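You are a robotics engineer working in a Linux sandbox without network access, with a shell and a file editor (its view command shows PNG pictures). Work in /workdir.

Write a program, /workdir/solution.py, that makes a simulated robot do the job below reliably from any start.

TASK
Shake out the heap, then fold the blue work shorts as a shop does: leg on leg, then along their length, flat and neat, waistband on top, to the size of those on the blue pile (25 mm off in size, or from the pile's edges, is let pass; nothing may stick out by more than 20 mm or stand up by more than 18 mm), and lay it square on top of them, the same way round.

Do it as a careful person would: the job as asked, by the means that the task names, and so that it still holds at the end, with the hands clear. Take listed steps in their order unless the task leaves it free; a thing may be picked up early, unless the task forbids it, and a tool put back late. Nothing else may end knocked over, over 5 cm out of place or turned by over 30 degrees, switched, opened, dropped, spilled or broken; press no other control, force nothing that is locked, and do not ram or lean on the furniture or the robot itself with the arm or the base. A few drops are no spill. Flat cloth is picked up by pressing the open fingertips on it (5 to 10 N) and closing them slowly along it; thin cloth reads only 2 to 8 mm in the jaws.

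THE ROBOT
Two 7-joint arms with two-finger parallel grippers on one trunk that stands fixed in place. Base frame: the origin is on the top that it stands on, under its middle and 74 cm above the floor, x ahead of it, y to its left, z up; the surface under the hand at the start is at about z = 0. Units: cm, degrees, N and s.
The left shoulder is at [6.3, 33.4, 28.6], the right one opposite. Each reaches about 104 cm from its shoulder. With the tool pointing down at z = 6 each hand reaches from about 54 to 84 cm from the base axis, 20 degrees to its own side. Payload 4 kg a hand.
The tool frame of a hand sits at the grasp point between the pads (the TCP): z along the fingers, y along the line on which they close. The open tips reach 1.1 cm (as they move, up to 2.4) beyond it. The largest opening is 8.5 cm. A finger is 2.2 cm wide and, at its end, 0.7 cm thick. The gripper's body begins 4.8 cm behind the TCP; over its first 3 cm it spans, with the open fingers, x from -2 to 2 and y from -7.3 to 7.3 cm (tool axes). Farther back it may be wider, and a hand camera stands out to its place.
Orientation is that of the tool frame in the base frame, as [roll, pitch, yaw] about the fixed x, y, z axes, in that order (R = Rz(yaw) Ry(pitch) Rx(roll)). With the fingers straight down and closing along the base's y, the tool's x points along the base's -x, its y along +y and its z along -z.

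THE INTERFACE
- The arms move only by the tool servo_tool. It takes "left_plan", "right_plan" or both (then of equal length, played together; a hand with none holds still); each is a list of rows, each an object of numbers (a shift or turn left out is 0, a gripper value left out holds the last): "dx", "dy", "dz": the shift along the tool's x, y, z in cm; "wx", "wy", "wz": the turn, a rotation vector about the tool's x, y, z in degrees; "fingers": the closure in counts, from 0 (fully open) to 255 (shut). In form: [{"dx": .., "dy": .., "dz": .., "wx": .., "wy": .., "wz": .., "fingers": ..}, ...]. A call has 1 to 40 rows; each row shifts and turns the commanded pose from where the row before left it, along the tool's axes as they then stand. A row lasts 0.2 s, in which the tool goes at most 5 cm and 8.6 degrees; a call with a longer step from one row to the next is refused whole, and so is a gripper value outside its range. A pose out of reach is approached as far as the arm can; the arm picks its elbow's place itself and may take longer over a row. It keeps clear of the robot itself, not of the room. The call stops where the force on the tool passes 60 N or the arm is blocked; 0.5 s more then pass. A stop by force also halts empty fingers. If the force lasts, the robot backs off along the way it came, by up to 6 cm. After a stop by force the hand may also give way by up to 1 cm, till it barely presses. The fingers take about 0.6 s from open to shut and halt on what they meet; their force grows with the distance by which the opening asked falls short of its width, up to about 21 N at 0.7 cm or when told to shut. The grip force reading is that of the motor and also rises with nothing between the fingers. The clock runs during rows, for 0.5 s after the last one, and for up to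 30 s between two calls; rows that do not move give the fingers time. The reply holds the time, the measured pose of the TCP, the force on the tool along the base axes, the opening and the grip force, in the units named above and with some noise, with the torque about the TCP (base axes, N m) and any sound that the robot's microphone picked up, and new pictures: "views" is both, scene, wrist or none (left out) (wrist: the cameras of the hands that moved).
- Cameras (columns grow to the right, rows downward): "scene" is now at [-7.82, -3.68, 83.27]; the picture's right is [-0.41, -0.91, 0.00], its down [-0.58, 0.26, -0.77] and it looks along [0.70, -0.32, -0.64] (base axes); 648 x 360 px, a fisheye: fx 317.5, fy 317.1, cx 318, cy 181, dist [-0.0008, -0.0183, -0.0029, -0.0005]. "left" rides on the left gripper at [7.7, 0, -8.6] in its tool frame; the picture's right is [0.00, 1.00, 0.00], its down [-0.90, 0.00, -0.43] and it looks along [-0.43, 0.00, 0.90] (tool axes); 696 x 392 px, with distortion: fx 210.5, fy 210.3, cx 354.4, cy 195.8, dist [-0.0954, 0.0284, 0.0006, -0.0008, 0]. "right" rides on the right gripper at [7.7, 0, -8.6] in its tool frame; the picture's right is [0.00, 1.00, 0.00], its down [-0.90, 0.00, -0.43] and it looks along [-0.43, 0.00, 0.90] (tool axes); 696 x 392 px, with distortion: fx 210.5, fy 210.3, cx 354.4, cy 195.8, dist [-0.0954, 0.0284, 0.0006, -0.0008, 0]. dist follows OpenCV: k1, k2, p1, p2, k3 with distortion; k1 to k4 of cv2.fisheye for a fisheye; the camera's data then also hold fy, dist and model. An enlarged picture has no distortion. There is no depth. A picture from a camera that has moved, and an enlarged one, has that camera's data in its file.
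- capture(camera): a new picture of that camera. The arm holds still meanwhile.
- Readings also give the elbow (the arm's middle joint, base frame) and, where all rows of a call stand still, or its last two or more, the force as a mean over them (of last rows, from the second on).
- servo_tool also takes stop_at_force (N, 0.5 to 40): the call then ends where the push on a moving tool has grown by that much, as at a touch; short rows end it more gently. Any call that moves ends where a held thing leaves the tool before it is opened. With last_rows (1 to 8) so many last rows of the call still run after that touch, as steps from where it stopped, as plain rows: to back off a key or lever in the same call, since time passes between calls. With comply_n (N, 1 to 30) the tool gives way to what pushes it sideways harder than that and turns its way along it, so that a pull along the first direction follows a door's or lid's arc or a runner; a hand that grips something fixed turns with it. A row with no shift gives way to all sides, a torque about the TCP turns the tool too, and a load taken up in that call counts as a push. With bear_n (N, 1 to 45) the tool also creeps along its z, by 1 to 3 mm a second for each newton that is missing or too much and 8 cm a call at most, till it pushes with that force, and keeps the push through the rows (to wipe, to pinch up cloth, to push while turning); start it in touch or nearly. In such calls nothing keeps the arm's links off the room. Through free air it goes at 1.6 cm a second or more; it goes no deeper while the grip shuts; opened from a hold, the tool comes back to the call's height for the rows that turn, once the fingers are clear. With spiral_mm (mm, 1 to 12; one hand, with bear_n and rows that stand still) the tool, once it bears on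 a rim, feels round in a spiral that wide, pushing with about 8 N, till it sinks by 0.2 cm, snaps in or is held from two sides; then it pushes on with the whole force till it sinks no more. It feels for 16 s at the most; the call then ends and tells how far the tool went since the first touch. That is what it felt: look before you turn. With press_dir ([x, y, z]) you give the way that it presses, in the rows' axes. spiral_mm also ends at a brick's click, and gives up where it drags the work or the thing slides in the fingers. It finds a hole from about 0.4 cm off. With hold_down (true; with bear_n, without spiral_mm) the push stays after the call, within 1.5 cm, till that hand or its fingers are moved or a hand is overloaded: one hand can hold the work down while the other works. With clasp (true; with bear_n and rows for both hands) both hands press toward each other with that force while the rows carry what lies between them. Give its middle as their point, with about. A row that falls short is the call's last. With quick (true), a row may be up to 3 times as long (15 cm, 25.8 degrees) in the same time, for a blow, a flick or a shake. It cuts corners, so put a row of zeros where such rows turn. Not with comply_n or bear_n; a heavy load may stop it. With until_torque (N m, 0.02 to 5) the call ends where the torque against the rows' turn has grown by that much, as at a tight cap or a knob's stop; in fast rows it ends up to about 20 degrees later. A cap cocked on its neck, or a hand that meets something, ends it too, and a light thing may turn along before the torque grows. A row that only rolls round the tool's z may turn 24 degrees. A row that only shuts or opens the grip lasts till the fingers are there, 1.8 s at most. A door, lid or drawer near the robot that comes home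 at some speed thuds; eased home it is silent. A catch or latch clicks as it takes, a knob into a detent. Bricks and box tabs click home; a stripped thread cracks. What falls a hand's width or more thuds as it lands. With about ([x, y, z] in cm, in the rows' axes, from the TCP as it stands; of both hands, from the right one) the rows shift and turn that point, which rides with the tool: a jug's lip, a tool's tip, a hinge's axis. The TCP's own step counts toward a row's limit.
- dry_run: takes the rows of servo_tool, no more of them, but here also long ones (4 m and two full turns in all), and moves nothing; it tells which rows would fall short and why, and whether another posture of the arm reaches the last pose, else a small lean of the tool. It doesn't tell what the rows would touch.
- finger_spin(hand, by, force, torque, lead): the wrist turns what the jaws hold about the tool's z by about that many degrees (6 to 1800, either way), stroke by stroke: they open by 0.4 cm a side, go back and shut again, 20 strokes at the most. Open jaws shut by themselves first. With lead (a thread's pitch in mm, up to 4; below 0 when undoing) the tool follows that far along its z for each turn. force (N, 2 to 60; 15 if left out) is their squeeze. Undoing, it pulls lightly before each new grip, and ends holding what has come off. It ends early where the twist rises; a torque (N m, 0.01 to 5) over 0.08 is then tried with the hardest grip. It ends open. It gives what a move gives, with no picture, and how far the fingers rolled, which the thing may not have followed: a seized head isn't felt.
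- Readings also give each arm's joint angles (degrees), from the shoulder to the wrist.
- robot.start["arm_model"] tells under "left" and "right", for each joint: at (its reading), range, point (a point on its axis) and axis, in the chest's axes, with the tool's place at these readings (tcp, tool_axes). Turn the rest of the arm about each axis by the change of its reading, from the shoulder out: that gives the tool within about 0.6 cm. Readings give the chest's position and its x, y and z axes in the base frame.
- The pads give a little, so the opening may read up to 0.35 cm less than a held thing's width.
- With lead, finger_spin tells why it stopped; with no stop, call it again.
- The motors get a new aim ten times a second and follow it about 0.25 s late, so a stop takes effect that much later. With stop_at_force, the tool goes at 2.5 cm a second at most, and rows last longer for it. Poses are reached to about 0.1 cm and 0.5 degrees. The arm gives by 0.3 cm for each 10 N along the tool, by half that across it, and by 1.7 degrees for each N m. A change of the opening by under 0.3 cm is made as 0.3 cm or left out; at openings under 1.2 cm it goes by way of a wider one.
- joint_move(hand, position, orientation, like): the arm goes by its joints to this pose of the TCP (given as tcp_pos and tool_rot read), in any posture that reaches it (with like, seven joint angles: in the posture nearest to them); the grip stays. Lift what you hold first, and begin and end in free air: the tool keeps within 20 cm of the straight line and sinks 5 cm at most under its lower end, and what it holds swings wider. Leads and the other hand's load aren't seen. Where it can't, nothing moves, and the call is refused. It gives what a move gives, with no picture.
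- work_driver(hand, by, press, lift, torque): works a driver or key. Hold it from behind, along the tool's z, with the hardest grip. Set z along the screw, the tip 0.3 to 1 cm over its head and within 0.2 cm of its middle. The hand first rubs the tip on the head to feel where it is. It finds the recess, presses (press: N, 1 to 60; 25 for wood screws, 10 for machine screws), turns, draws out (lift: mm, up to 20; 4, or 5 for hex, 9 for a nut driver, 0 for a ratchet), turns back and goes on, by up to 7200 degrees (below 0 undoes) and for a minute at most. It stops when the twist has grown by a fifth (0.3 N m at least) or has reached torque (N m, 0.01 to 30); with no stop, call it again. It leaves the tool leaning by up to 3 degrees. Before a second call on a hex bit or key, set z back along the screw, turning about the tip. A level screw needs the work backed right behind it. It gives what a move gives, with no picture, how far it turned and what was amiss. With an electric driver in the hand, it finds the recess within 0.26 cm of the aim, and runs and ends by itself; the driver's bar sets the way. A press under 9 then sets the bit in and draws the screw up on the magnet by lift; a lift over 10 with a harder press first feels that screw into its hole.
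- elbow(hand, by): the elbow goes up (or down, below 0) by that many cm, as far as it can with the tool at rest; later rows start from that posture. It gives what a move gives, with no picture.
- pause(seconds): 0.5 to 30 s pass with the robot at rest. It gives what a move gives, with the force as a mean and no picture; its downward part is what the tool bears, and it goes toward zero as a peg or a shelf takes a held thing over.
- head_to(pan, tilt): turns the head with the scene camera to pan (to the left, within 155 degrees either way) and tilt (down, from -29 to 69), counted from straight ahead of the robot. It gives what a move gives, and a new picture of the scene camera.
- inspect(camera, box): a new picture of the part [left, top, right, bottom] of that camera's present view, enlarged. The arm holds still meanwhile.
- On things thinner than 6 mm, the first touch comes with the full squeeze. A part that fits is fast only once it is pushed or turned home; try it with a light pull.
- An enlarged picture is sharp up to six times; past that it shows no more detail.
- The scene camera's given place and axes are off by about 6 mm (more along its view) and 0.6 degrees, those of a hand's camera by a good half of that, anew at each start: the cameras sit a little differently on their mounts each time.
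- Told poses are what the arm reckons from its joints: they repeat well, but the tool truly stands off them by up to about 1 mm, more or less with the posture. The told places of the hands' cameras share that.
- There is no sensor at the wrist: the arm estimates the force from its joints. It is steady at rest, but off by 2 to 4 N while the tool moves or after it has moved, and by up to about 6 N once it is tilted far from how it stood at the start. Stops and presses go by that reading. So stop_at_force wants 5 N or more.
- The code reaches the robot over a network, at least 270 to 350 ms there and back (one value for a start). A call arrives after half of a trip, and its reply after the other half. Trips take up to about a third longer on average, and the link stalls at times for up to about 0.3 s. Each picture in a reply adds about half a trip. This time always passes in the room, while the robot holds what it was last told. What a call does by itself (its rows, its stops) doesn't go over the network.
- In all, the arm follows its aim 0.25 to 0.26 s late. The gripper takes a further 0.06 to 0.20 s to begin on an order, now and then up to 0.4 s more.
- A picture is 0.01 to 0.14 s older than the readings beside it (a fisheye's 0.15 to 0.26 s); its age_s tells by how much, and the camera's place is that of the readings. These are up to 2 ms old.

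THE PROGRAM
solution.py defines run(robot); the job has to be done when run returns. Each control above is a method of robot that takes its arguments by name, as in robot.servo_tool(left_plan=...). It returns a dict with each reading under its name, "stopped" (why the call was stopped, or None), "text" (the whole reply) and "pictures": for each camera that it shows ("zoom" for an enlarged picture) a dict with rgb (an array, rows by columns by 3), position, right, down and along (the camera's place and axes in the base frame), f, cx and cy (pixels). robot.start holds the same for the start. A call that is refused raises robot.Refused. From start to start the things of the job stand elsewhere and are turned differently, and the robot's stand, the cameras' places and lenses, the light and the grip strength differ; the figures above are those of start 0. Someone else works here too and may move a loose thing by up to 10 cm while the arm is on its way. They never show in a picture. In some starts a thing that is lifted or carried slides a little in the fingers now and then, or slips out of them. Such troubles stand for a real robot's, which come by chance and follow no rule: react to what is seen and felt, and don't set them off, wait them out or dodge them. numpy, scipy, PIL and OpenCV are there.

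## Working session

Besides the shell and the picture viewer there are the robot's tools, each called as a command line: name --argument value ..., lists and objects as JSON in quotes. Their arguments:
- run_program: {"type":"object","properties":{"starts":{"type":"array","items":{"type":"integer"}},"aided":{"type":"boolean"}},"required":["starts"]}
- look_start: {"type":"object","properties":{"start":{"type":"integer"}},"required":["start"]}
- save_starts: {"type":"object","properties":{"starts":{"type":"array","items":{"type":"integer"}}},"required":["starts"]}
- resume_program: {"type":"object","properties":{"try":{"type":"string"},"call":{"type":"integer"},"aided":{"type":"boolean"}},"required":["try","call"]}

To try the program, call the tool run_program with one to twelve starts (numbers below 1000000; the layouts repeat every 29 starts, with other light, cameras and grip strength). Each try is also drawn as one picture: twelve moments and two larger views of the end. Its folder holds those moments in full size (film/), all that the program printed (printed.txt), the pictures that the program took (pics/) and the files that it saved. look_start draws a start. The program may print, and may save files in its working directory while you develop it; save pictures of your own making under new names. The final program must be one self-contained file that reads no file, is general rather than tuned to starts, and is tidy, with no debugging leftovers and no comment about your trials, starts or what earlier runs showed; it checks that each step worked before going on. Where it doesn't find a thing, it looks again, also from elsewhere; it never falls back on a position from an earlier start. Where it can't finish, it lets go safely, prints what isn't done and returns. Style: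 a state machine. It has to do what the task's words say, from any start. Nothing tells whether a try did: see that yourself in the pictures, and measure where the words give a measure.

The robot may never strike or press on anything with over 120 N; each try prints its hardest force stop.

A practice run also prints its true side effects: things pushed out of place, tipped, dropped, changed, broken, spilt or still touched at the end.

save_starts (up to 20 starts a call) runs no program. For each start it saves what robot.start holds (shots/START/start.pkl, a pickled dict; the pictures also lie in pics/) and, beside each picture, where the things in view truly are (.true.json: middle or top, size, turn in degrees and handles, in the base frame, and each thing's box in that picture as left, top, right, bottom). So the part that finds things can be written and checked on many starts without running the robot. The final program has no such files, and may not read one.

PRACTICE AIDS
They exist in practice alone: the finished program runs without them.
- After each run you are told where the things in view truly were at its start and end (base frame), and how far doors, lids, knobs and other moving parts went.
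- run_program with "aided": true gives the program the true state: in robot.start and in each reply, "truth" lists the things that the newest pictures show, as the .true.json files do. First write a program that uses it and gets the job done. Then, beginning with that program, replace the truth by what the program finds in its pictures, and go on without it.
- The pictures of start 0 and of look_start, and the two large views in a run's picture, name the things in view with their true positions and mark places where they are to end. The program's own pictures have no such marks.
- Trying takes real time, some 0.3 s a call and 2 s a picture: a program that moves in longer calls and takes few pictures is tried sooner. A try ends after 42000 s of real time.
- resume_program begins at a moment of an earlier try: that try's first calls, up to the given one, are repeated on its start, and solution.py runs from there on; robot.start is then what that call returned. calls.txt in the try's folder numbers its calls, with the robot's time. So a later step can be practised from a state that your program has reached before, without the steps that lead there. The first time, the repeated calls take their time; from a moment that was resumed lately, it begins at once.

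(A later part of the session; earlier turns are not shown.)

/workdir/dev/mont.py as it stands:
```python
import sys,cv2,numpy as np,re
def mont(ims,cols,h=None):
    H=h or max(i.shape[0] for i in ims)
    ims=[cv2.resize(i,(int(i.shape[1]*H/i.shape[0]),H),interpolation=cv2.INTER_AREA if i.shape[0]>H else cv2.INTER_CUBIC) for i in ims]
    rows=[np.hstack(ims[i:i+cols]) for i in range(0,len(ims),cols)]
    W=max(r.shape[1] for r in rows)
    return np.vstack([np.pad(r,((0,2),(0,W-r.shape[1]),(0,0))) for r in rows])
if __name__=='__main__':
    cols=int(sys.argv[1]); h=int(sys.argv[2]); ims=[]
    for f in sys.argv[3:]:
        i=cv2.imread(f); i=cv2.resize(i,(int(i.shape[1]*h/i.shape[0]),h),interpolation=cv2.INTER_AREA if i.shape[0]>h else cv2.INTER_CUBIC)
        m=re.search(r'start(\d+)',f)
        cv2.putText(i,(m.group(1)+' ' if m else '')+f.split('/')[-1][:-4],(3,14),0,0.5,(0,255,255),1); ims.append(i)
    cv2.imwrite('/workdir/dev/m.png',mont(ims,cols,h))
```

```bash
cd /workdir; python3 dev/mont.py 4 400 runs/016_start2/v04_all.jpg runs/020_start2/v0*.jpg runs/024_start2/v0[1278]*.jpg runs/025_start2/v0*.jpg; cat runs/013_start2/log.txt | cut -c1-250 | head -60; cat runs/013_start2/calls.txt | tr '\n' ';' | cut -c1-2500
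```

```text
VAR {'swaps': 1, 'press': 1, 'look': 1, 'case': 1, 'open': 5, 'force': 7, 'wipe': 1}
== look_round
calib 4 [-0.29  0.56 -0.19  0.12  0.22  0.04]
pile (np.float64(0.07769885117951417), array([57.32605198, 23.04936794]), np.float64(101.86992843627428))
== take_heap
show heap t 28.2 cpu 34 | l [34.0, 50.0, 33.0, 0.1, -0.2, -0.1] F[0, 0, 1] w8.48 | r [34.0, -50.0, 33.0, -0.1, 0.2, 0.1] F[-1, 1, -2] w8.53
   T [[54.3, -16.6, 0.1], [58.9, -26.7, 0.1], [57.1, -28.9, 2.6], [50.1, -17.3, 0.5]] neck [61.2, -27.7, 4.5] top 9.5 open 0.19 box [[70.3, -32.4], [63.2, -8.8], [47.5, -10.0], [54.4, -33.6]]
pinch t 38.8 cpu 177 | l [33.9, 50.0, 33.0, 0.1, -0.1, -0.1] F[-1, 0, 0] w8.48 | r [57.0, -28.4, 0.8, 5.2, 0.3, 0.2] F[-1, 0, 5] w0.89
== take_hem
spot [ 47. -12.] -75 0.0
hang L 45.3 t 46.3 cpu 337 | l [34.1, 50.0, 33.0, 0.1, -0.1, -0.1] F[-1, 0, 0] w8.48 | r [47.5, -11.6, 78.5, 27.1, 51.0, 25.9] F[0, 0, -4] w0.76
show tail t 51.3 cpu 444 | l [34.1, 50.0, 33.0, 0.1, -0.1, -0.1] F[-1, 0, 0] w8.48 | r [56.1, -44.6, 18.4, 27.1, 0.5, 0.3] F[-2, -1, -3] w0.76
   T [[46.1, -9.8, 0.1], [59.6, -45.5, 14.0], [56.1, -44.9, 21.0], [53.7, -47.1, 5.8]] neck [57.8, -43.1, 22.1] top 22.2 open 0.31 box [[64.4, -51.3], [57.5, -10.7], [40.3, -12.9], [53.3, -47.3]]
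pinch t 60.2 cpu 584 | l [47.2, -9.7, 0.4, -84.1, 0.4, -0.3] F[-1, -1, 8] w0.65 | r [56.1, -44.6, 18.4, 27.1, 0.5, 0.3] F[-1, 0, -3] w0.76
== take_waist
spot [ 41. -18.] 75 0.0
hang L 61.8 t 71.8 cpu 766 | l [41.0, -18.0, 79.0, -55.4, 38.5, -55.8] F[-3, 0, -3] w0.59 | r [34.1, -50.1, 33.0, 0.4, 0.1, 0.1] F[0, -2, -1] w8.48
show tail t 75.3 cpu 816 | l [49.9, 14.7, 34.8, -55.4, 0.1, -0.4] F[-1, -1, 1] w0.59 | r [34.1, -50.1, 33.1, 0.4, 0.1, 0.1] F[1, -1, -1] w8.48
   T [[49.7, 15.3, 35.2], [38.2, -18.0, 0.1], [48.6, -22.5, 0.6], [40.4, -1.2, 1.6]] neck [43.7, -15.3, 5.1] top 37.3 open 0.22 box [[50.1, 19.3], [43.6, 19.5], [37.3, -19.5], [49.6, -22.0]]
pinch t 84.5 cpu 943 | l [49.9, 14.7, 34.8, -55.4, 0.2, -0.3] F[-1, -2, 1] w0.59 | r [40.3, -18.1, 0.2, 64.1, 0.4, -0.3] F[2, 0, 7] w0.43
== take_seam
spot [28.  5.] 0 0.1
taut 58.2 t 91.2 cpu 1072 | l [36.3, 46.0, 54.1, -0.7, 14.4, 3.8] F[-1, -7, -2] w0.49 | r [36.2, -12.2, 53.7, 0.4, 10.6, 10.2] F[0, 4, -3] w0.43
show seam t 104.1 cpu 1296 | l [34.0, 49.9, 33.0, -0.1, -0.1, 0.2] F[0, -1, -1] w3.97 | r [34.1, -50.0, 33.1, -0.1, -0.3, 0.1] F[0, 0, -1] w4.05
   T [[66.8, 42.6, 0.6], [72.7, -15.1, 1.3], [36.6, -1.9, 0.4], [39.4, 33.0, 0.8]] neck [36.8, 16.7, 0.1] top 6.6 open 0.61 box [[75.6, -16.0], [70.3, 43.0], [39.3, 33.3], [36.6, -1.9]]
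pinch t 114.3 cpu 1416 | l [39.6, 4.0, 0.3, 32.0, 0.5, -0.4] F[1, 0, 6] w0.51 | r [72.7, -13.2, 0.4, 75.7, 0.6, 0.2] F[0, 1, 8] w0.76
== spread
spot [31.  2.] 0 0.0
taut 38.7 t 121.5 cpu 1529 | l [41.1, 14.6, 62.7, -0.5, 23.9, -15.8] F[-1, -5, -1] w0.51 | r [41.6, -24.1, 62.5, 0.5, 25.5, 10.4] F[-2, 4, -2] w0.65
SETBACK a corner isn't where it should be
setback t 130.0 cpu 1654 | l [76.8, 14.6, 12.0, -0.2, 8.7, -2.6] F[0, -5, -1] w0.51 | r [77.1, -23.8, 12.2, -0.1, 6.0, 1.1] F[0, 4, 0] w0.65
== take_heap
show heap t 136.8 cpu 1707 | l [34.2, 49.8, 33.1, -0.2, -0.2, 0.1] F[0, 0, 1] w8.53 | r [34.1, -49.9, 33.0, -0.2, -0.1, 0.1] F[0, 0, -1] w8.48
   T [[39.1, -5.2, 2.2], [75.0, -24.6, 13.8], [71.6, 13.5, 9.8], [58.8, 7.6, 8.3]] neck [74.1, 9.0, 7.2] top 15.3 open 0.43 box [[80.0, 15.1], [55.9, 16.6], [37.6, -6.1], [79.8, -24.6]]
pinch t 151.7 cpu 1889 | l [34.2, 49.9, 33.1, -0.2, -0.2, 0.1] F[-1, 1, 1] w8.53 | r [62.8, -0.1, 0.4, 30.0, 0.3, 0.4] F[0, 1, 4] w0.65
== take_hem
spot [ 47. -12.] -75 0.0
SHORT right [ 47.  -12.   79.   27.1  51.6  26.4] [ 47.4 -11.4  78.7  27.4  50.8  26. ] [21.0, 2.0, -7.9, 31.8, 1.6, 89.2, -0.5]
hang L 40.5 t 160.7 cpu 2007 | l [33.8, 50.0, 33.0, 0.3, 0.2, 0.0] F[-1, 0, -2] w8.53 | r [47.4, -11.5, 78.7, 27.4, 51.2, 26.2] F[-1, -1, -3] w0.35
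show tail t 165.0 cpu 2074 | l [33.8, 50.0, 33.1, 0.3, 0.2, 0.0] F[-2, 0, -2] w8.53 | r [55.7, -44.9, 13.5, 26.8, 0.2, 0.2] F[-2, 1, 0] w0.35
   T [[47.9, -37.4, 0.3], [52.8, -21.1, 0.1], [58.6, -12.9, 0.6], [43.3, -31.0, 0.4]] neck [53.1, -19.6, 4.6] top 15.1 open 0.23 box [[58.6, -12.9], [47.1, -15.7], [43.8, -43.0], [55.0, -51.1]]
pinch t 175.5 cpu 2182 | l [54.5, -16.8, 0.7, -72.0, -0.0, -0.5] F[-1, 0, 8] w1.16 | r [55.7, -44.9, 13.5, 26.8, 0.2, 0.1] F[-1, 0, -2] w0.35
SHORT left [ 54.5 -16.8  22.  -72.    4.9  -5.5] [ 54.3 -16.7  21.2 -72.    4.5  -4.6] [41.2, 55.3, -17.7, 33.2, 15.1, 86.2, 21.2]
== take_waist
spot [ 41. -18.] 75 0.0
hang L 40.2 t 187.1 cpu 2312 | l [40.9, -17.8, 79.0, -55.6, 38.4, -56.3] F[-5, -2, -2] w1.08 | r [34.0, -50.0, 33.0, 0.2, 0.1, -0.3] F[-1, -2, 1] w8.53
show tail t 191.7 cpu 2396 | l [49.8, 14.8, 13.3, -55.4, 0.4, -0.4] F[-1, -1, -1] w1.08 | r [34.0, -50.0, 33.0, 0.2, 0.1, -0.3] F[-2, -1, 1] w8.53
   T [[44.2, -27.0, 0.1], [49.8, 5.1, 1.5], [48.5, 18.0, 10.5], [43.5, 7.1, 1.8]] neck [49.4, 12.8, 16.4] top 17.0 open 0.25 box [[49.6, -28.6], [55.9, 13.1], [48.5, 18.0], [41.3, -29.5]]
pinch t 204.3 cpu 2621 | l [49.8, 14.8, 13.3, -55.4, 0.2, -0.2] F[-1, 0, -2] w1.08 | r [45.4, -28.1, 0.2, 59.1, 0.1, 0.3] F[-1, 1, 8] w0.81
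== take_seam
spot [28.  5.] 0 0.1
taut 48.4 t 209.4 cpu 2726 | l [36.0, 41.2, 54.0, -0.8, 14.3, 3.1] F[-1, -4, -1] w1.05 | r [35.9, -7.2, 53.7, 0.6, 10.9, 10.1] F[-2, 3, -2] w0.76
SETBACK the hands hold the wrong places, 48 cm apart
setback t 209.4 cpu 2726 | l [36.0, 41.2, 54.0, -0.8, 14.3, 3.1] F[-1, -4, -1] w1.05 | r [35.9, -7.2, 53.7, 0.6, 10.9, 10.1] F[-2, 3, -2] w0.76
1 6.1 s joint_move;2 16.2 s joint_move;3 17.8 s head_to;4 21.3 s servo_tool;5 21.6 s inspect;6 22.1 s inspect;7 24.3 s servo_tool;8 24.6 s inspect;9 25.1 s inspect;10 28.2 s servo_tool;11 29.3 s capture;12 30.1 s capture;13 33.3 s servo_tool;14 38.8 s servo_tool;15 42.0 s servo_tool;16 46.3 s servo_tool;17 46.7 s capture;18 51.3 s servo_tool;19 51.6 s inspect;20 55.6 s servo_tool;21 60.2 s servo_tool;22 61.7 s servo_tool;23 64.2 s servo_tool;24 67.8 s servo_tool;25 71.8 s servo_tool;26 72.1 s capture;27 75.3 s servo_tool;28 75.6 s inspect;29 79.3 s servo_tool;30 84.5 s servo_tool;31 88.0 s servo_tool;32 91.2 s servo_tool;33 92.3 s servo_tool;34 95.3 s servo_tool;35 99.0 s servo_tool;36 100.6 s servo_tool;37 104.1 s servo_tool;38 104.4 s inspect;39 110.1 s servo_tool;40 114.3 s servo_tool;41 118.3 s servo_tool;42 121.5 s servo_tool;43 122.5 s servo_tool;44 126.1 s servo_tool;45 130.0 s servo_tool;46 130.3 s inspect;47 133.1 s servo_tool;48 136.8 s servo_tool;49 137.1 s capture;50 141.5 s servo_tool;51 151.7 s servo_tool;52 155.6 s servo_tool;53 160.7 s servo_tool;54 161.0 s capture;55 165.0 s servo_tool;56 165.3 s inspect;57 170.4 s servo_tool;58 175.5 s servo_tool;59 176.9 s servo_tool;60 178.9 s servo_tool;61 182.4 s servo_tool;62 187.1 s servo_tool;63 187.4 s capture;64 191.7 s servo_tool;65 192.0 s inspect;66 195.2 s servo_tool;67 204.3 s servo_tool;68 207.4 s servo_tool;69 209.4 s servo_tool;
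```

View /workdir/dev/m.png

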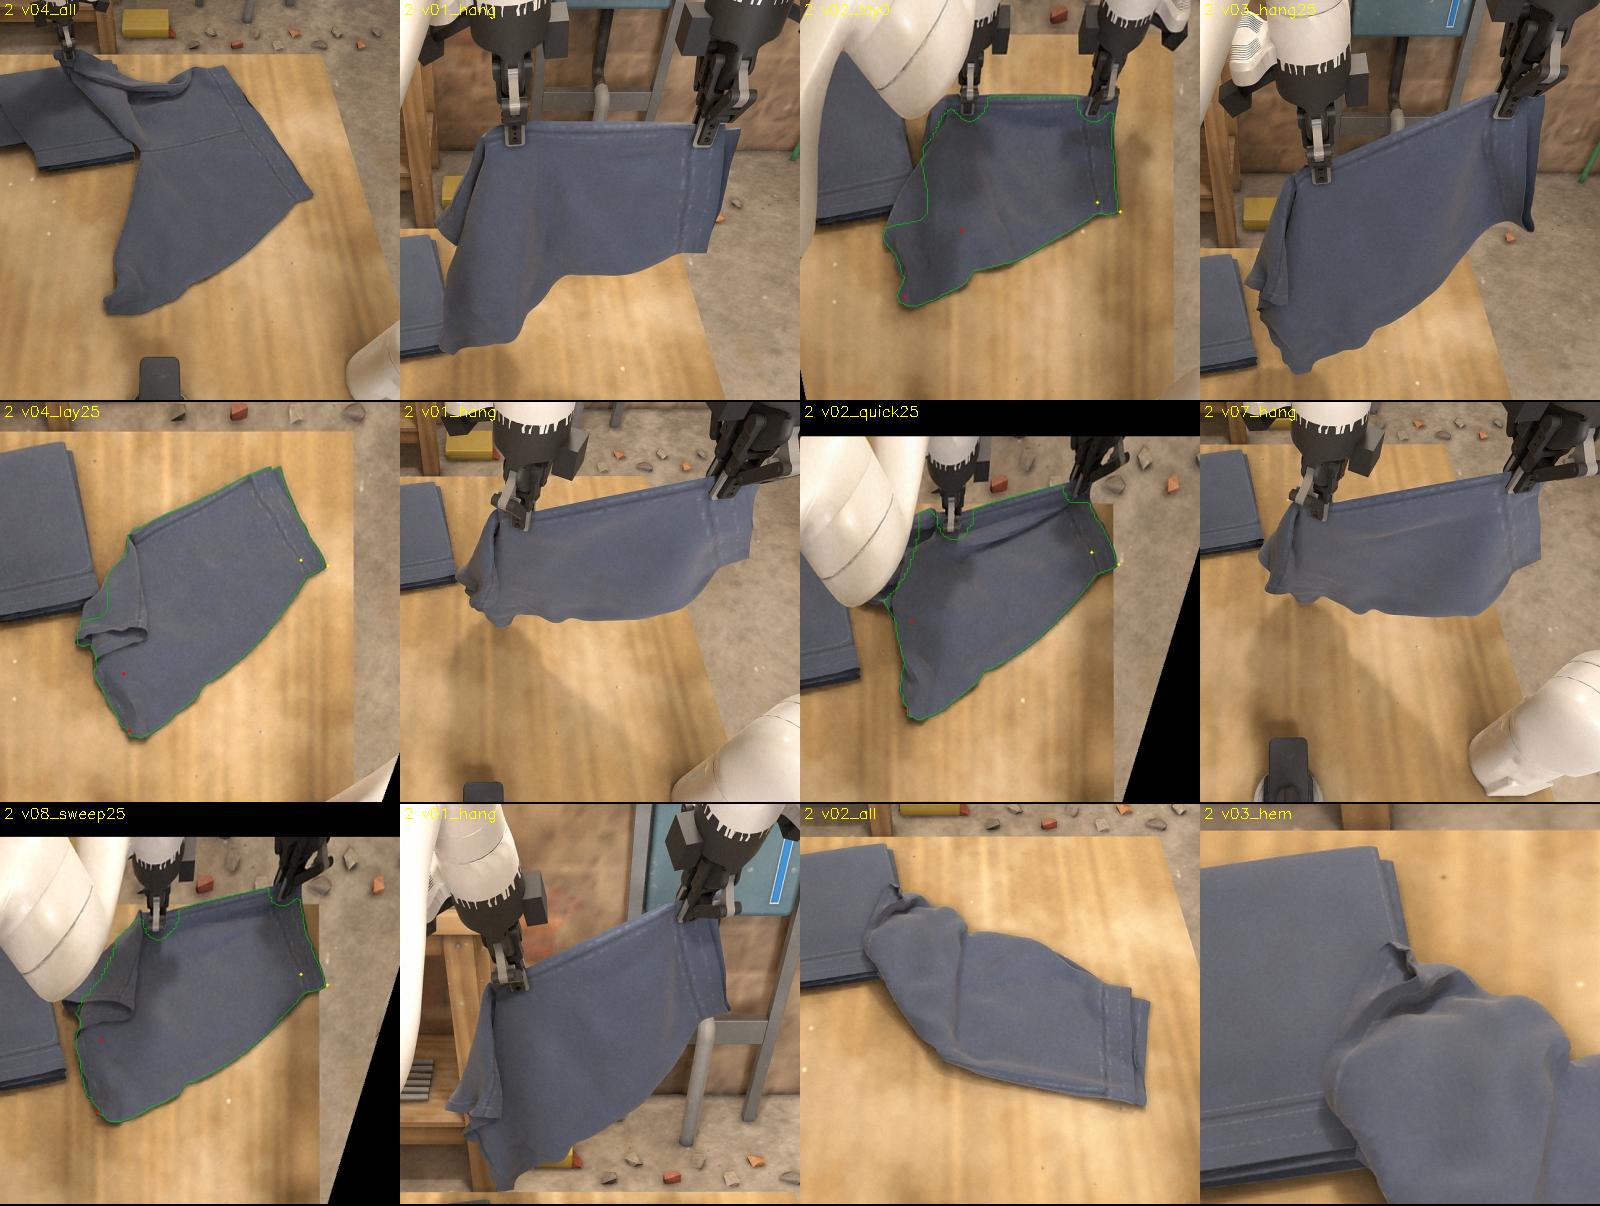

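```bash
cd /workdir; for r in 014 015 016 017 018 019 020 022 024 025; do echo "== $r"; grep -E '^(show|hang|   T|laid|all|down|rel|hems|FINAL|end|placed)' runs/${r}_start2/log.txt | sed -E 's/ box .*//; s/ cpu [0-9]+//; s/ F\[[^]]*\]//g; s/ J\[[^]]*\]//g' | cut -c1-190; done; for i in 2 3 4; do echo "--- x$i"; cat exp/x$i.py; done
```

```text
== 014
hang t 98.4 | l [36.0, 13.6, 53.9, -0.2, 12.3, -8.0] w0.49 | r [35.8, -43.8, 54.0, -0.2, 14.0, -5.5] w0.43
   T [[35.4, 13.7, 54.1], [35.2, -43.9, 53.7], [40.1, -31.5, 18.4], [41.4, -0.6, 18.7]] neck [34.8, -15.8, 19.5] top 57.6 open 0.16
   T [[43.6, 13.9, 23.3], [43.4, -43.7, 22.9], [46.7, -30.8, 0.3], [42.9, -3.0, 0.1]] neck [38.4, -16.3, 0.2] top 26.5 open 0.21
laid t 104.5 | l [65.0, 13.8, 4.6, -0.0, 0.2, -0.2] w0.49 | r [65.1, -43.4, 2.0, -0.0, 0.1, -0.1] w0.43
   T [[64.5, 13.9, 5.0], [64.4, -43.3, 2.0], [46.6, -30.8, 0.1], [43.1, -2.8, 0.4]] neck [38.9, -15.2, 0.2] top 7.1 open 0.49
== 015
hang t 98.5 | l [40.1, 13.7, 53.8, -9.9, 12.8, -6.9] w0.49 | r [31.3, -36.7, 54.1, -10.2, 16.6, -2.5] w0.43
   T [[39.6, 13.8, 54.1], [30.7, -36.6, 53.8], [35.9, -31.3, 15.6], [45.3, 3.3, 15.9]] neck [37.7, -12.0, 14.6] top 57.7 open 0.14
laid t 101.7 | l [22.5, 16.8, 48.0, -10.1, 4.6, -4.5] w0.43 | r [16.6, -34.0, 48.9, -10.0, 2.6, -0.3] w0.43
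   T [[22.0, 17.0, 48.3], [16.0, -33.9, 48.7], [22.1, -28.9, 9.7], [29.2, 6.3, 9.7]] neck [23.0, -9.6, 8.5] top 52.2 open 0.17
down t 106.7 | l [58.5, -7.0, 2.3, 8.4, -1.6, -2.5] w0.59 | r [17.2, -33.5, 48.0, -9.2, 1.8, 0.4] w0.49
   T [[58.0, -6.8, 2.8], [16.5, -33.4, 47.9], [17.7, -35.6, 7.8], [27.0, -13.4, 0.9]] neck [25.1, -29.5, 0.6] top 50.6 open 0.2
rel t 112.8 | l [34.2, 50.0, 33.1, -0.2, 0.0, 0.1] w5.0 | r [16.6, -34.0, 48.8, -10.0, 2.0, -0.3] w0.43
   T [[35.9, -25.2, 1.4], [15.9, -33.9, 48.7], [12.2, -34.7, 7.9], [25.2, -35.6, 0.9]] neck [20.9, -46.6, 0.4] top 51.5 open 0.16
all t 112.8 | l [34.2, 50.0, 33.1, -0.2, 0.0, 0.1] w5.0 | r [16.6, -34.0, 48.8, -10.0, 2.0, -0.3] w0.43
   T [[35.9, -25.2, 1.4], [15.9, -33.9, 48.7], [12.7, -34.4, 7.8], [25.2, -35.6, 0.9]] neck [21.0, -46.4, 0.4] top 51.5 open 0.16
== 016
laid t 103.7 | l [67.5, 18.9, 9.1, -72.2, -0.1, 0.2] w0.43 | r [18.9, 3.1, 8.9, -72.2, 0.0, 0.2] w0.43
   T [[67.4, 19.4, 9.4], [18.8, 3.6, 8.8], [38.4, -29.9, 0.6], [73.1, -15.6, 1.1]] neck [56.9, -23.2, 0.2] top 12.4 open 0.62
down t 105.7 | l [67.5, 18.9, 9.1, -72.1, -0.1, 0.2] w0.43 | r [18.4, 5.2, 1.0, -72.1, 0.0, -0.1] w0.43
   T [[67.4, 19.4, 9.5], [18.4, 5.6, 0.9], [38.4, -29.9, 0.6], [73.1, -15.6, 1.1]] neck [56.9, -23.2, 0.2] top 11.5 open 0.63
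rel t 112.8 | l [67.5, 18.9, 9.1, -72.1, -0.1, 0.2] w0.43 | r [33.8, -49.9, 33.2, -0.1, -0.1, 0.1] w5.05
   T [[67.4, 19.4, 9.4], [18.9, 6.8, 0.2], [38.4, -29.9, 0.6], [73.1, -15.6, 1.1]] neck [56.9, -23.2, 0.2] top 11.5 open 0.65
all t 112.8 | l [67.5, 18.9, 9.1, -72.1, -0.1, 0.2] w0.43 | r [33.8, -49.9, 33.2, -0.1, -0.1, 0.1] w5.05
   T [[67.4, 19.4, 9.4], [18.9, 6.8, 0.2], [38.4, -29.9, 0.6], [73.1, -15.6, 1.1]] neck [56.9, -23.2, 0.2] top 11.5 open 0.65
== 017
show corners t 113.6 | l [67.5, 18.9, 9.1, -72.1, -0.1, 0.2] w0.43 | r [33.8, -49.9, 33.2, -0.2, -0.1, 0.1] w5.05
   T [[67.4, 19.4, 9.4], [18.9, 6.8, 0.2], [38.4, -29.9, 0.6], [73.1, -15.6, 1.1]] neck [56.9, -23.2, 0.2] top 11.5 open 0.65
== 018
show corners t 113.6 | l [67.5, 18.9, 9.1, -72.1, -0.1, 0.2] w0.43 | r [33.8, -49.9, 33.2, -0.2, -0.1, 0.1] w5.05
   T [[67.4, 19.4, 9.4], [18.9, 6.8, 0.2], [38.4, -29.9, 0.6], [73.1, -15.6, 1.1]] neck [56.9, -23.2, 0.2] top 11.5 open 0.65
   T [[42.9, 13.2, 26.2], [18.8, 6.8, 0.2], [40.0, -29.8, 0.5], [57.8, -19.9, 17.9]] neck [57.3, -22.9, 2.0] top 28.3 open 0.42
down t 133.4 | l [18.6, 5.9, 1.7, -55.9, -1.9, 2.6] w0.43 | r [39.3, -26.9, 1.4, 70.0, -0.2, 0.2] w0.49
   T [[18.4, 6.3, 2.0], [18.2, 6.2, 0.1], [39.8, -30.0, 0.1], [40.4, -24.4, 2.9]] neck [52.4, -25.2, 2.7] top 4.3 open 0.36
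rel t 139.2 | l [34.2, 49.9, 33.2, -0.0, -0.3, 0.4] w6.05 | r [34.0, -50.0, 33.1, 0.1, 0.2, -0.3] w6.08
   T [[19.0, 7.3, 2.4], [18.0, 5.9, 0.1], [39.8, -29.9, 0.2], [40.3, -24.4, 4.3]] neck [52.5, -25.2, 2.6] top 4.6 open 0.37
   T [[19.0, 7.3, 2.4], [18.0, 5.9, 0.1], [39.8, -29.9, 0.2], [40.3, -24.4, 4.3]] neck [52.5, -25.2, 2.6] top 4.6 open 0.37
   T [[19.0, 7.3, 2.4], [18.0, 5.9, 0.1], [39.8, -29.9, 0.2], [40.3, -24.4, 4.3]] neck [52.5, -25.2, 2.6] top 4.6 open 0.37
== 019
hang t 147.6 | l [41.8,11.8,56.0,20.3,15.6,-8.8] w0.27 | r [30.3,-19.8,55.9,-60.0,16.8,8.7] w0.35
   T [[37.5, 12.3, 13.4], [26.9, -25.3, 11.2], [30.8, -21.6, 57.3], [44.3, 11.7, 56.5]] neck [41.2, -7.1, 52.6] top 57.7 open 0.16
laid t 153.2 | l [71.2,1.0,1.6,20.4,4.7,-2.4] w0.27 | r [59.6,-30.3,1.5,-60.2,-0.2,0.3] w0.35
show flat t 159.3 | l [40.1,55.9,26.1,0.3,-0.4,-0.1] w5.99 | r [40.2,-56.2,25.9,0.3,-0.0,0.3] w6.05
   T [[30.2, 13.6, 1.9], [17.7, -24.8, 0.1], [61.0, -32.3, 2.0], [73.7, 0.8, 1.1]] neck [66.3, -15.8, 0.2] top 4.9 open 0.75
hems t 159.3 | l [40.1,55.9,26.1,0.3,-0.4,-0.1] w5.99 | r [40.2,-56.2,25.9,0.3,-0.0,0.3] w6.05
   T [[30.2, 13.6, 1.9], [17.7, -24.8, 0.1], [61.0, -32.3, 2.0], [73.7, 0.8, 1.1]] neck [66.3, -15.8, 0.2] top 4.9 open 0.75
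== 020
hang t 143.9 | l [46.0,-3.5,43.6,90.3,5.0,-4.7] w0.43 | r [45.8,-24.3,43.6,-90.2,-0.0,-0.3] w0.84
   T [[53.1, -3.6, 13.8], [41.9, 5.2, 10.4], [44.2, -29.9, 27.2], [46.7, -26.1, 27.6]] neck [46.2, -28.3, 44.8] top 46.2 open 0.13
show lay0 t 148.1 | l [61.9,-3.4,3.2,89.8,-0.2,0.2] w0.43 | r [62.0,-24.4,3.1,-89.8,-0.1,0.3] w0.84
   T [[43.0, -2.6, 0.7], [31.4, 7.4, 0.1], [46.2, -30.2, 0.2], [47.9, -26.3, 0.1]] neck [62.5, -28.3, 4.3] top 5.7 open 0.39
hang25 t 154.1 | l [45.8,-4.6,41.7,89.9,7.7,-7.2] w0.43 | r [45.8,-23.3,50.2,-90.1,9.5,2.0] w0.84
   T [[50.2, 0.6, 11.6], [42.4, -1.5, 7.3], [43.6, -31.9, 34.9], [49.9, -29.1, 36.0]] neck [46.2, -27.2, 51.8] top 52.6 open 0.11
show lay25 t 165.2 | l [40.1,56.0,26.0,0.1,0.1,0.1] w4.05 | r [39.9,-56.0,25.9,-0.2,0.2,-0.0] w4.05
   T [[34.9, 0.6, 0.5], [24.9, -0.4, 0.2], [53.8, -35.1, 0.3], [54.7, -30.4, 0.1]] neck [70.1, -26.1, 1.2] top 4.9 open 0.47
== 022
show grips t 165.5 | l [40.1,56.1,26.1,0.1,0.1,0.1] w4.05 | r [39.9,-56.0,25.9,-0.2,0.2,-0.0] w4.05
   T [[34.9, 0.6, 0.5], [24.9, -0.4, 0.2], [53.8, -35.1, 0.3], [54.7, -30.4, 0.1]] neck [70.1, -26.1, 1.2] top 4.9 open 0.47
hang t 181.0 | l [44.0,0.7,37.5,-90.0,-0.2,0.5] w0.41 | r [44.0,-24.8,37.5,-89.7,-0.5,-0.3] w0.65
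   T [[46.8, -25.4, 9.8], [44.6, 4.9, 22.5], [39.6, -6.9, 11.8], [41.1, -18.0, 10.2]] neck [37.9, -25.4, 13.6] top 39.9 open 0.13
show wood t 185.4 | l [62.0,-3.1,1.5,-89.9,-0.1,0.1] w0.41 | r [62.1,-28.9,1.6,-90.0,0.1,0.2] w0.65
   T [[39.1, -30.1, 0.1], [49.1, 0.0, 1.9], [36.3, -11.3, 0.6], [35.5, -22.0, 0.2]] neck [38.0, -29.8, 3.8] top 4.3 open 0.35
placed t 193.4 | l [65.4,37.4,4.7,-78.3,0.0,-0.2] w0.41 | r [70.8,12.3,4.9,-78.1,13.1,9.2] w0.65
   T [[45.6, 5.2, 3.9], [51.0, 38.9, 3.0], [41.9, 24.1, 3.8], [43.1, 13.4, 3.5]] neck [47.7, 6.3, 6.6] top 7.5 open 0.35
show final t 201.2 | l [40.0,55.9,26.0,0.0,0.1,0.1] w4.0 | r [39.8,-55.8,25.7,-0.1,0.2,-0.0] w4.05
   T [[45.5, 5.2, 3.9], [51.0, 38.9, 2.9], [41.9, 24.1, 3.7], [43.0, 13.3, 3.4]] neck [47.7, 6.4, 6.7] top 7.2 open 0.36
FINAL own [[-15.0, 15.2], [16.8, 3.0], [4.2, 14.9], [-6.6, 16.0], [-14.3, 12.8]] z [3.9, 2.9, 3.7, 3.4] top 7.2
FINAL
end t 208.9 | l [40.0,55.9,26.0,0.0,0.1,0.1] w4.0 | r [40.1,-56.0,26.2,-0.1,-0.1,-0.4] w8.53
   T [[45.5, 5.2, 3.9], [51.0, 38.9, 2.9], [41.9, 24.1, 3.7], [43.0, 13.3, 3.4]] neck [47.7, 6.4, 6.7] top 7.2 open 0.36
== 024
hang t 150.0 | l [29.7,-4.7,37.7,62.1,0.1,-0.3] w0.43 | r [26.4,-23.5,46.4,-82.0,2.8,1.2] w0.81
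   T [[42.2, -1.1, 9.1], [37.1, -2.6, 3.9], [28.9, -34.0, 32.1], [30.8, -29.4, 32.0]] neck [27.7, -27.2, 48.2] top 48.9 open 0.13
show quick25 t 153.3 | l [72.0,-11.5,2.4,86.6,14.3,-9.2] w0.43 | r [77.2,-32.1,2.6,-57.0,2.4,0.7] w0.65
   T [[56.6, -4.3, 0.3], [41.0, -3.3, 0.7], [66.6, -40.5, 0.2], [68.8, -35.8, 0.1]] neck [79.9, -34.9, 4.6] top 5.2 open 0.44
hang t 161.0 | l [29.6,-4.5,37.6,62.3,0.0,-0.1] w0.43 | r [26.0,-25.0,41.9,-82.0,0.4,0.2] w0.65
   T [[44.1, 0.2, 10.8], [36.9, 2.1, 4.2], [23.8, -33.0, 26.0], [27.3, -29.9, 26.7]] neck [27.4, -28.6, 43.5] top 44.2 open 0.12
show quick12 t 164.0 | l [71.9,-11.9,2.6,73.9,13.9,-9.2] w0.43 | r [72.6,-33.1,2.7,-70.0,-0.3,0.4] w0.65
   T [[55.3, -5.1, 0.6], [43.8, 1.7, 0.1], [60.3, -38.9, 0.2], [63.2, -35.0, 0.1]] neck [74.6, -36.3, 4.2] top 5.1 open 0.41
hang t 171.7 | l [29.6,-4.6,37.6,61.7,-0.2,-0.4] w0.43 | r [26.6,-22.0,49.0,-82.4,7.4,3.5] w0.65
   T [[41.4, -4.4, 9.7], [35.8, -5.6, 3.8], [32.0, -29.5, 33.9], [32.1, -26.0, 34.4]] neck [27.7, -25.5, 50.9] top 51.3 open 0.13
show quick33 t 175.2 | l [72.2,-11.2,2.4,95.2,14.1,-8.7] w0.43 | r [80.1,-31.0,2.8,-48.9,7.6,0.7] w0.65
   T [[57.9, -4.6, 0.2], [41.3, -5.6, 0.4], [70.7, -40.2, 0.2], [72.8, -35.4, 0.1]] neck [82.8, -33.3, 4.9] top 6.3 open 0.41
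hang t 183.2 | l [26.7,-4.0,36.6,61.9,-0.0,-0.2] w0.43 | r [23.4,-23.0,45.5,-82.0,2.2,1.0] w0.65
   T [[39.4, -2.1, 8.6], [34.6, -2.3, 3.1], [24.1, -32.6, 30.4], [26.1, -28.8, 30.9]] neck [24.6, -26.5, 47.4] top 47.9 open 0.13
show sweep25 t 187.2 | l [72.1,-11.4,2.4,86.7,13.9,-8.9] w0.43 | r [77.1,-32.0,2.5,-56.8,2.3,0.7] w0.65
   T [[53.5, -1.4, 0.2], [40.7, -0.7, 1.0], [63.1, -41.0, 0.2], [65.0, -36.4, 0.1]] neck [79.5, -34.9, 4.2] top 5.0 open 0.45
== 025
hang t 146.6 | l [73.4,4.2,38.2,89.8,24.8,-10.5] w0.43 | r [76.8,-14.7,44.9,-70.0,32.8,8.6] w0.73
   T [[82.7, 12.9, 9.4], [76.7, 9.0, 4.0], [81.0, -23.8, 30.3], [83.1, -19.1, 31.2]] neck [77.7, -18.3, 46.9] top 46.9 open 0.13
all t 157.2 | l [40.1,56.0,25.7,0.0,-0.2,-0.4] w4.05 | r [40.2,-56.0,26.0,-0.0,0.2,-0.1] w4.0
   T [[60.8, 8.3, 5.0], [56.1, 2.6, 2.6], [41.6, -30.8, 0.3], [42.9, -27.9, 1.7]] neck [25.5, -26.7, 1.8] top 7.1 open 0.4
   T [[60.8, 8.3, 5.0], [56.1, 2.6, 2.6], [41.6, -30.8, 0.3], [42.9, -27.9, 1.7]] neck [25.5, -26.7, 1.8] top 7.1 open 0.4
--- x2
def exp(robot):
    job = restore(robot, '/workdir/runs/013_start2'); arms = job.arms; eye = job.eye
    o = np.array([22., -9.]); th = -10
    def above(u, z, sp=51): return job.pair(placed((u, 0), o, th), z, sp, th)
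    arms.move(above(14, 54)); arms.shake(HANDS)
    snap(job, 'hang', (36, -10), 40, 30)
    arms.move(above(-4, 48), above(-4, 44), above(8, 38), above(36, 13), above(42, 9), step=6)
    snap(job, 'laid', (42, -12), 36)
    # left corner down on the wood
    P = np.array([60., -5.]); inw = 180 + 10
    y = near_yaw('left', P, inw)
    arms.move({'left': aloft('left', P + 8 * heading(inw), 12, y)}, {'left': level('left', P, 0.9, y)}, step=4)
    snap(job, 'down', P, 14)
    arms.play({'left': [arms.poses['left']] * 3}, closure(5))
    arms.withdraw(['left'])
    snap(job, 'rel', P, 14)
    snap(job, 'all', (42, -12), 36)
--- x3
def exp(robot):
    job = restore(robot, '/workdir/runs/013_start2'); arms = job.arms; eye = job.eye
    P = lambda c, z, f, sp=51: job.pair(np.array(c, float), z, sp, f)
    arms.move(P((58, -24), 50, -42), step=8); arms.shake(HANDS, 7)
    arms.move(P((60, -26), 43, -42), P((53, -18), 36, -48), P((44, 0), 17, -65), P((43, 11), 9, -72), step=6)
    snap(job, 'laid', (48, -8), 38)
    xy = arms.xy('right') + [-0.5, 2]
    arms.move({'right': level('right', xy, 0.9, arms.yaw('right'))}, step=4)
    snap(job, 'down', xy, 14)
    arms.play({'right': [arms.poses['right']] * 3}, closure(5))
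    arms.withdraw(['right'])
    snap(job, 'rel', xy, 14)
    snap(job, 'all', (48, -8), 38)
--- x4
def exp(robot):
    job = restore(robot, '/workdir/runs/013_start2'); arms = job.arms; eye = job.eye
    view = eye.around([(19, 7), (38, -30), (73, -15)], 14); mask = eye.shorts(view)
    fw = find_corner(mask, heading(-23), corner(3), 8); nw = find_corner(mask, heading(-113), corner(2), 8); nh = find_corner(mask, heading(160), corner(1), 8)
    log(fw, nw, nh); show('corners', view, mask, [fw[0], nw[0], nh[0]])
    spot = lambda c, d=2.4: c[0] + d * heading(c[1])
    arms.pinch({'right': (spot(fw), near_yaw('right', spot(fw), fw[1]))}, 6)
    ends = {'right': level('right', spot(nw, 2.6), 1.4, near_yaw('right', spot(nw), nw[1])), 'left': level('left', spot(nh, 2.6), 1.4, near_yaw('left', spot(nh), nh[1]))}
    log(ends)
    heights = {'left': 26, 'right': 17}
    stations = [{h: (1 - t) * arms.poses[h] + t * ends[h] for h in HANDS} for t in (0.12, 0.5, 0.88)]
    for st, share in zip(stations, (0.62, 1.0, 0.55)):
        for h in HANDS: st[h][2] = share * heights[h]
    arms.move(*stations[:2], step=4.8); snap(job, 'mid', (48, -8), 38)
    arms.move(stations[2], ends, step=4.8); snap(job, 'down', (40, -10), 32)
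    arms.play({h: [arms.poses[h]] * 3 for h in HANDS}, closure(6))
    arms.withdraw()
    snap(job, 'rel', (40, -10), 32); snap(job, 'hem', nh[0], 12); snap(job, 'waist', nw[0], 12)
```

```bash
cd /workdir; python3 dev/mont.py 5 320 runs/014_start2/v*.jpg runs/015_start2/v*.jpg runs/018_start2/v*.jpg runs/019_start2/v*.jpg runs/022_start2/v*.jpg; ls runs/014_start2 runs/015_start2 runs/017_start2 runs/018_start2 runs/019_start2
```

```text
runs/014_start2:
calls.txt
film
film.png
log.txt
pics
printed.txt
solution.py
v01_hang.jpg
v02_half.jpg
v03_laid.jpg

runs/015_start2:
calls.txt
film
film.png
log.txt
pics
printed.txt
solution.py
v01_hang.jpg
v02_laid.jpg
v03_down.jpg
v04_rel.jpg
v05_all.jpg

runs/017_start2:
calls.txt
film
film.png
log.txt
pics
printed.txt
solution.py
v01_corners.jpg

runs/018_start2:
calls.txt
film
film.png
log.txt
pics
printed.txt
solution.py
v01_corners.jpg
v02_mid.jpg
v03_down.jpg
v04_rel.jpg
v05_hem.jpg
v06_waist.jpg

runs/019_start2:
calls.txt
film
film.png
log.txt
pics
printed.txt
solution.py
v01_hang.jpg
v02_flat.jpg
v03_hems.jpg
```

View /workdir/dev/m.png

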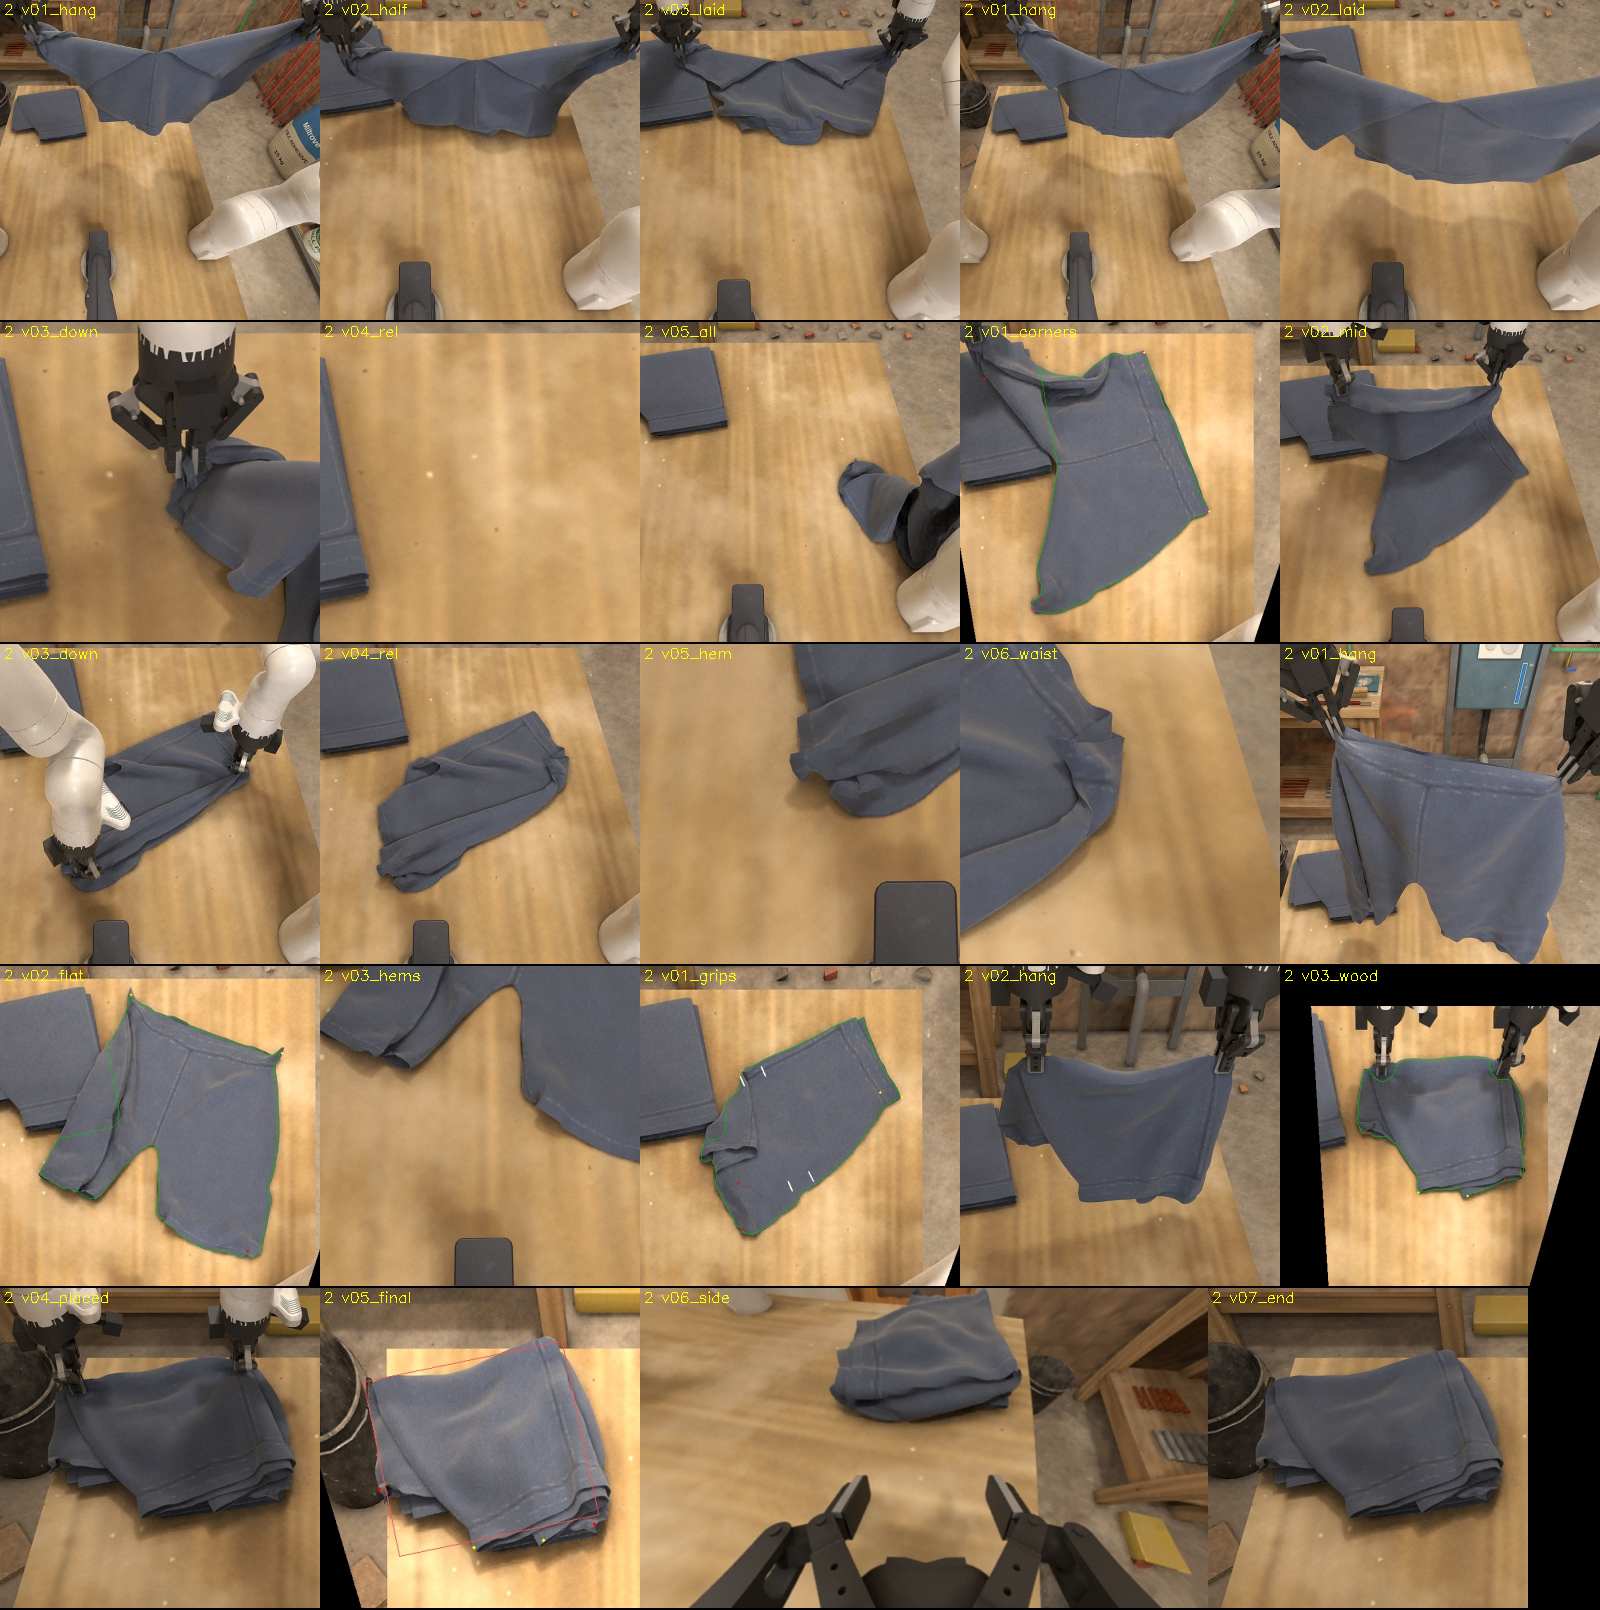

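```bash
cd /workdir; python3 dev/mont.py 2 640 runs/019_start2/v01*.jpg runs/019_start2/v02*.jpg runs/016_start2/v01*.jpg runs/016_start2/v04*.jpg; nproc; free -g | head -2
```

```text
2
               total        used        free      shared  buff/cache   available
Mem:               3           0           3           0           0           3
```

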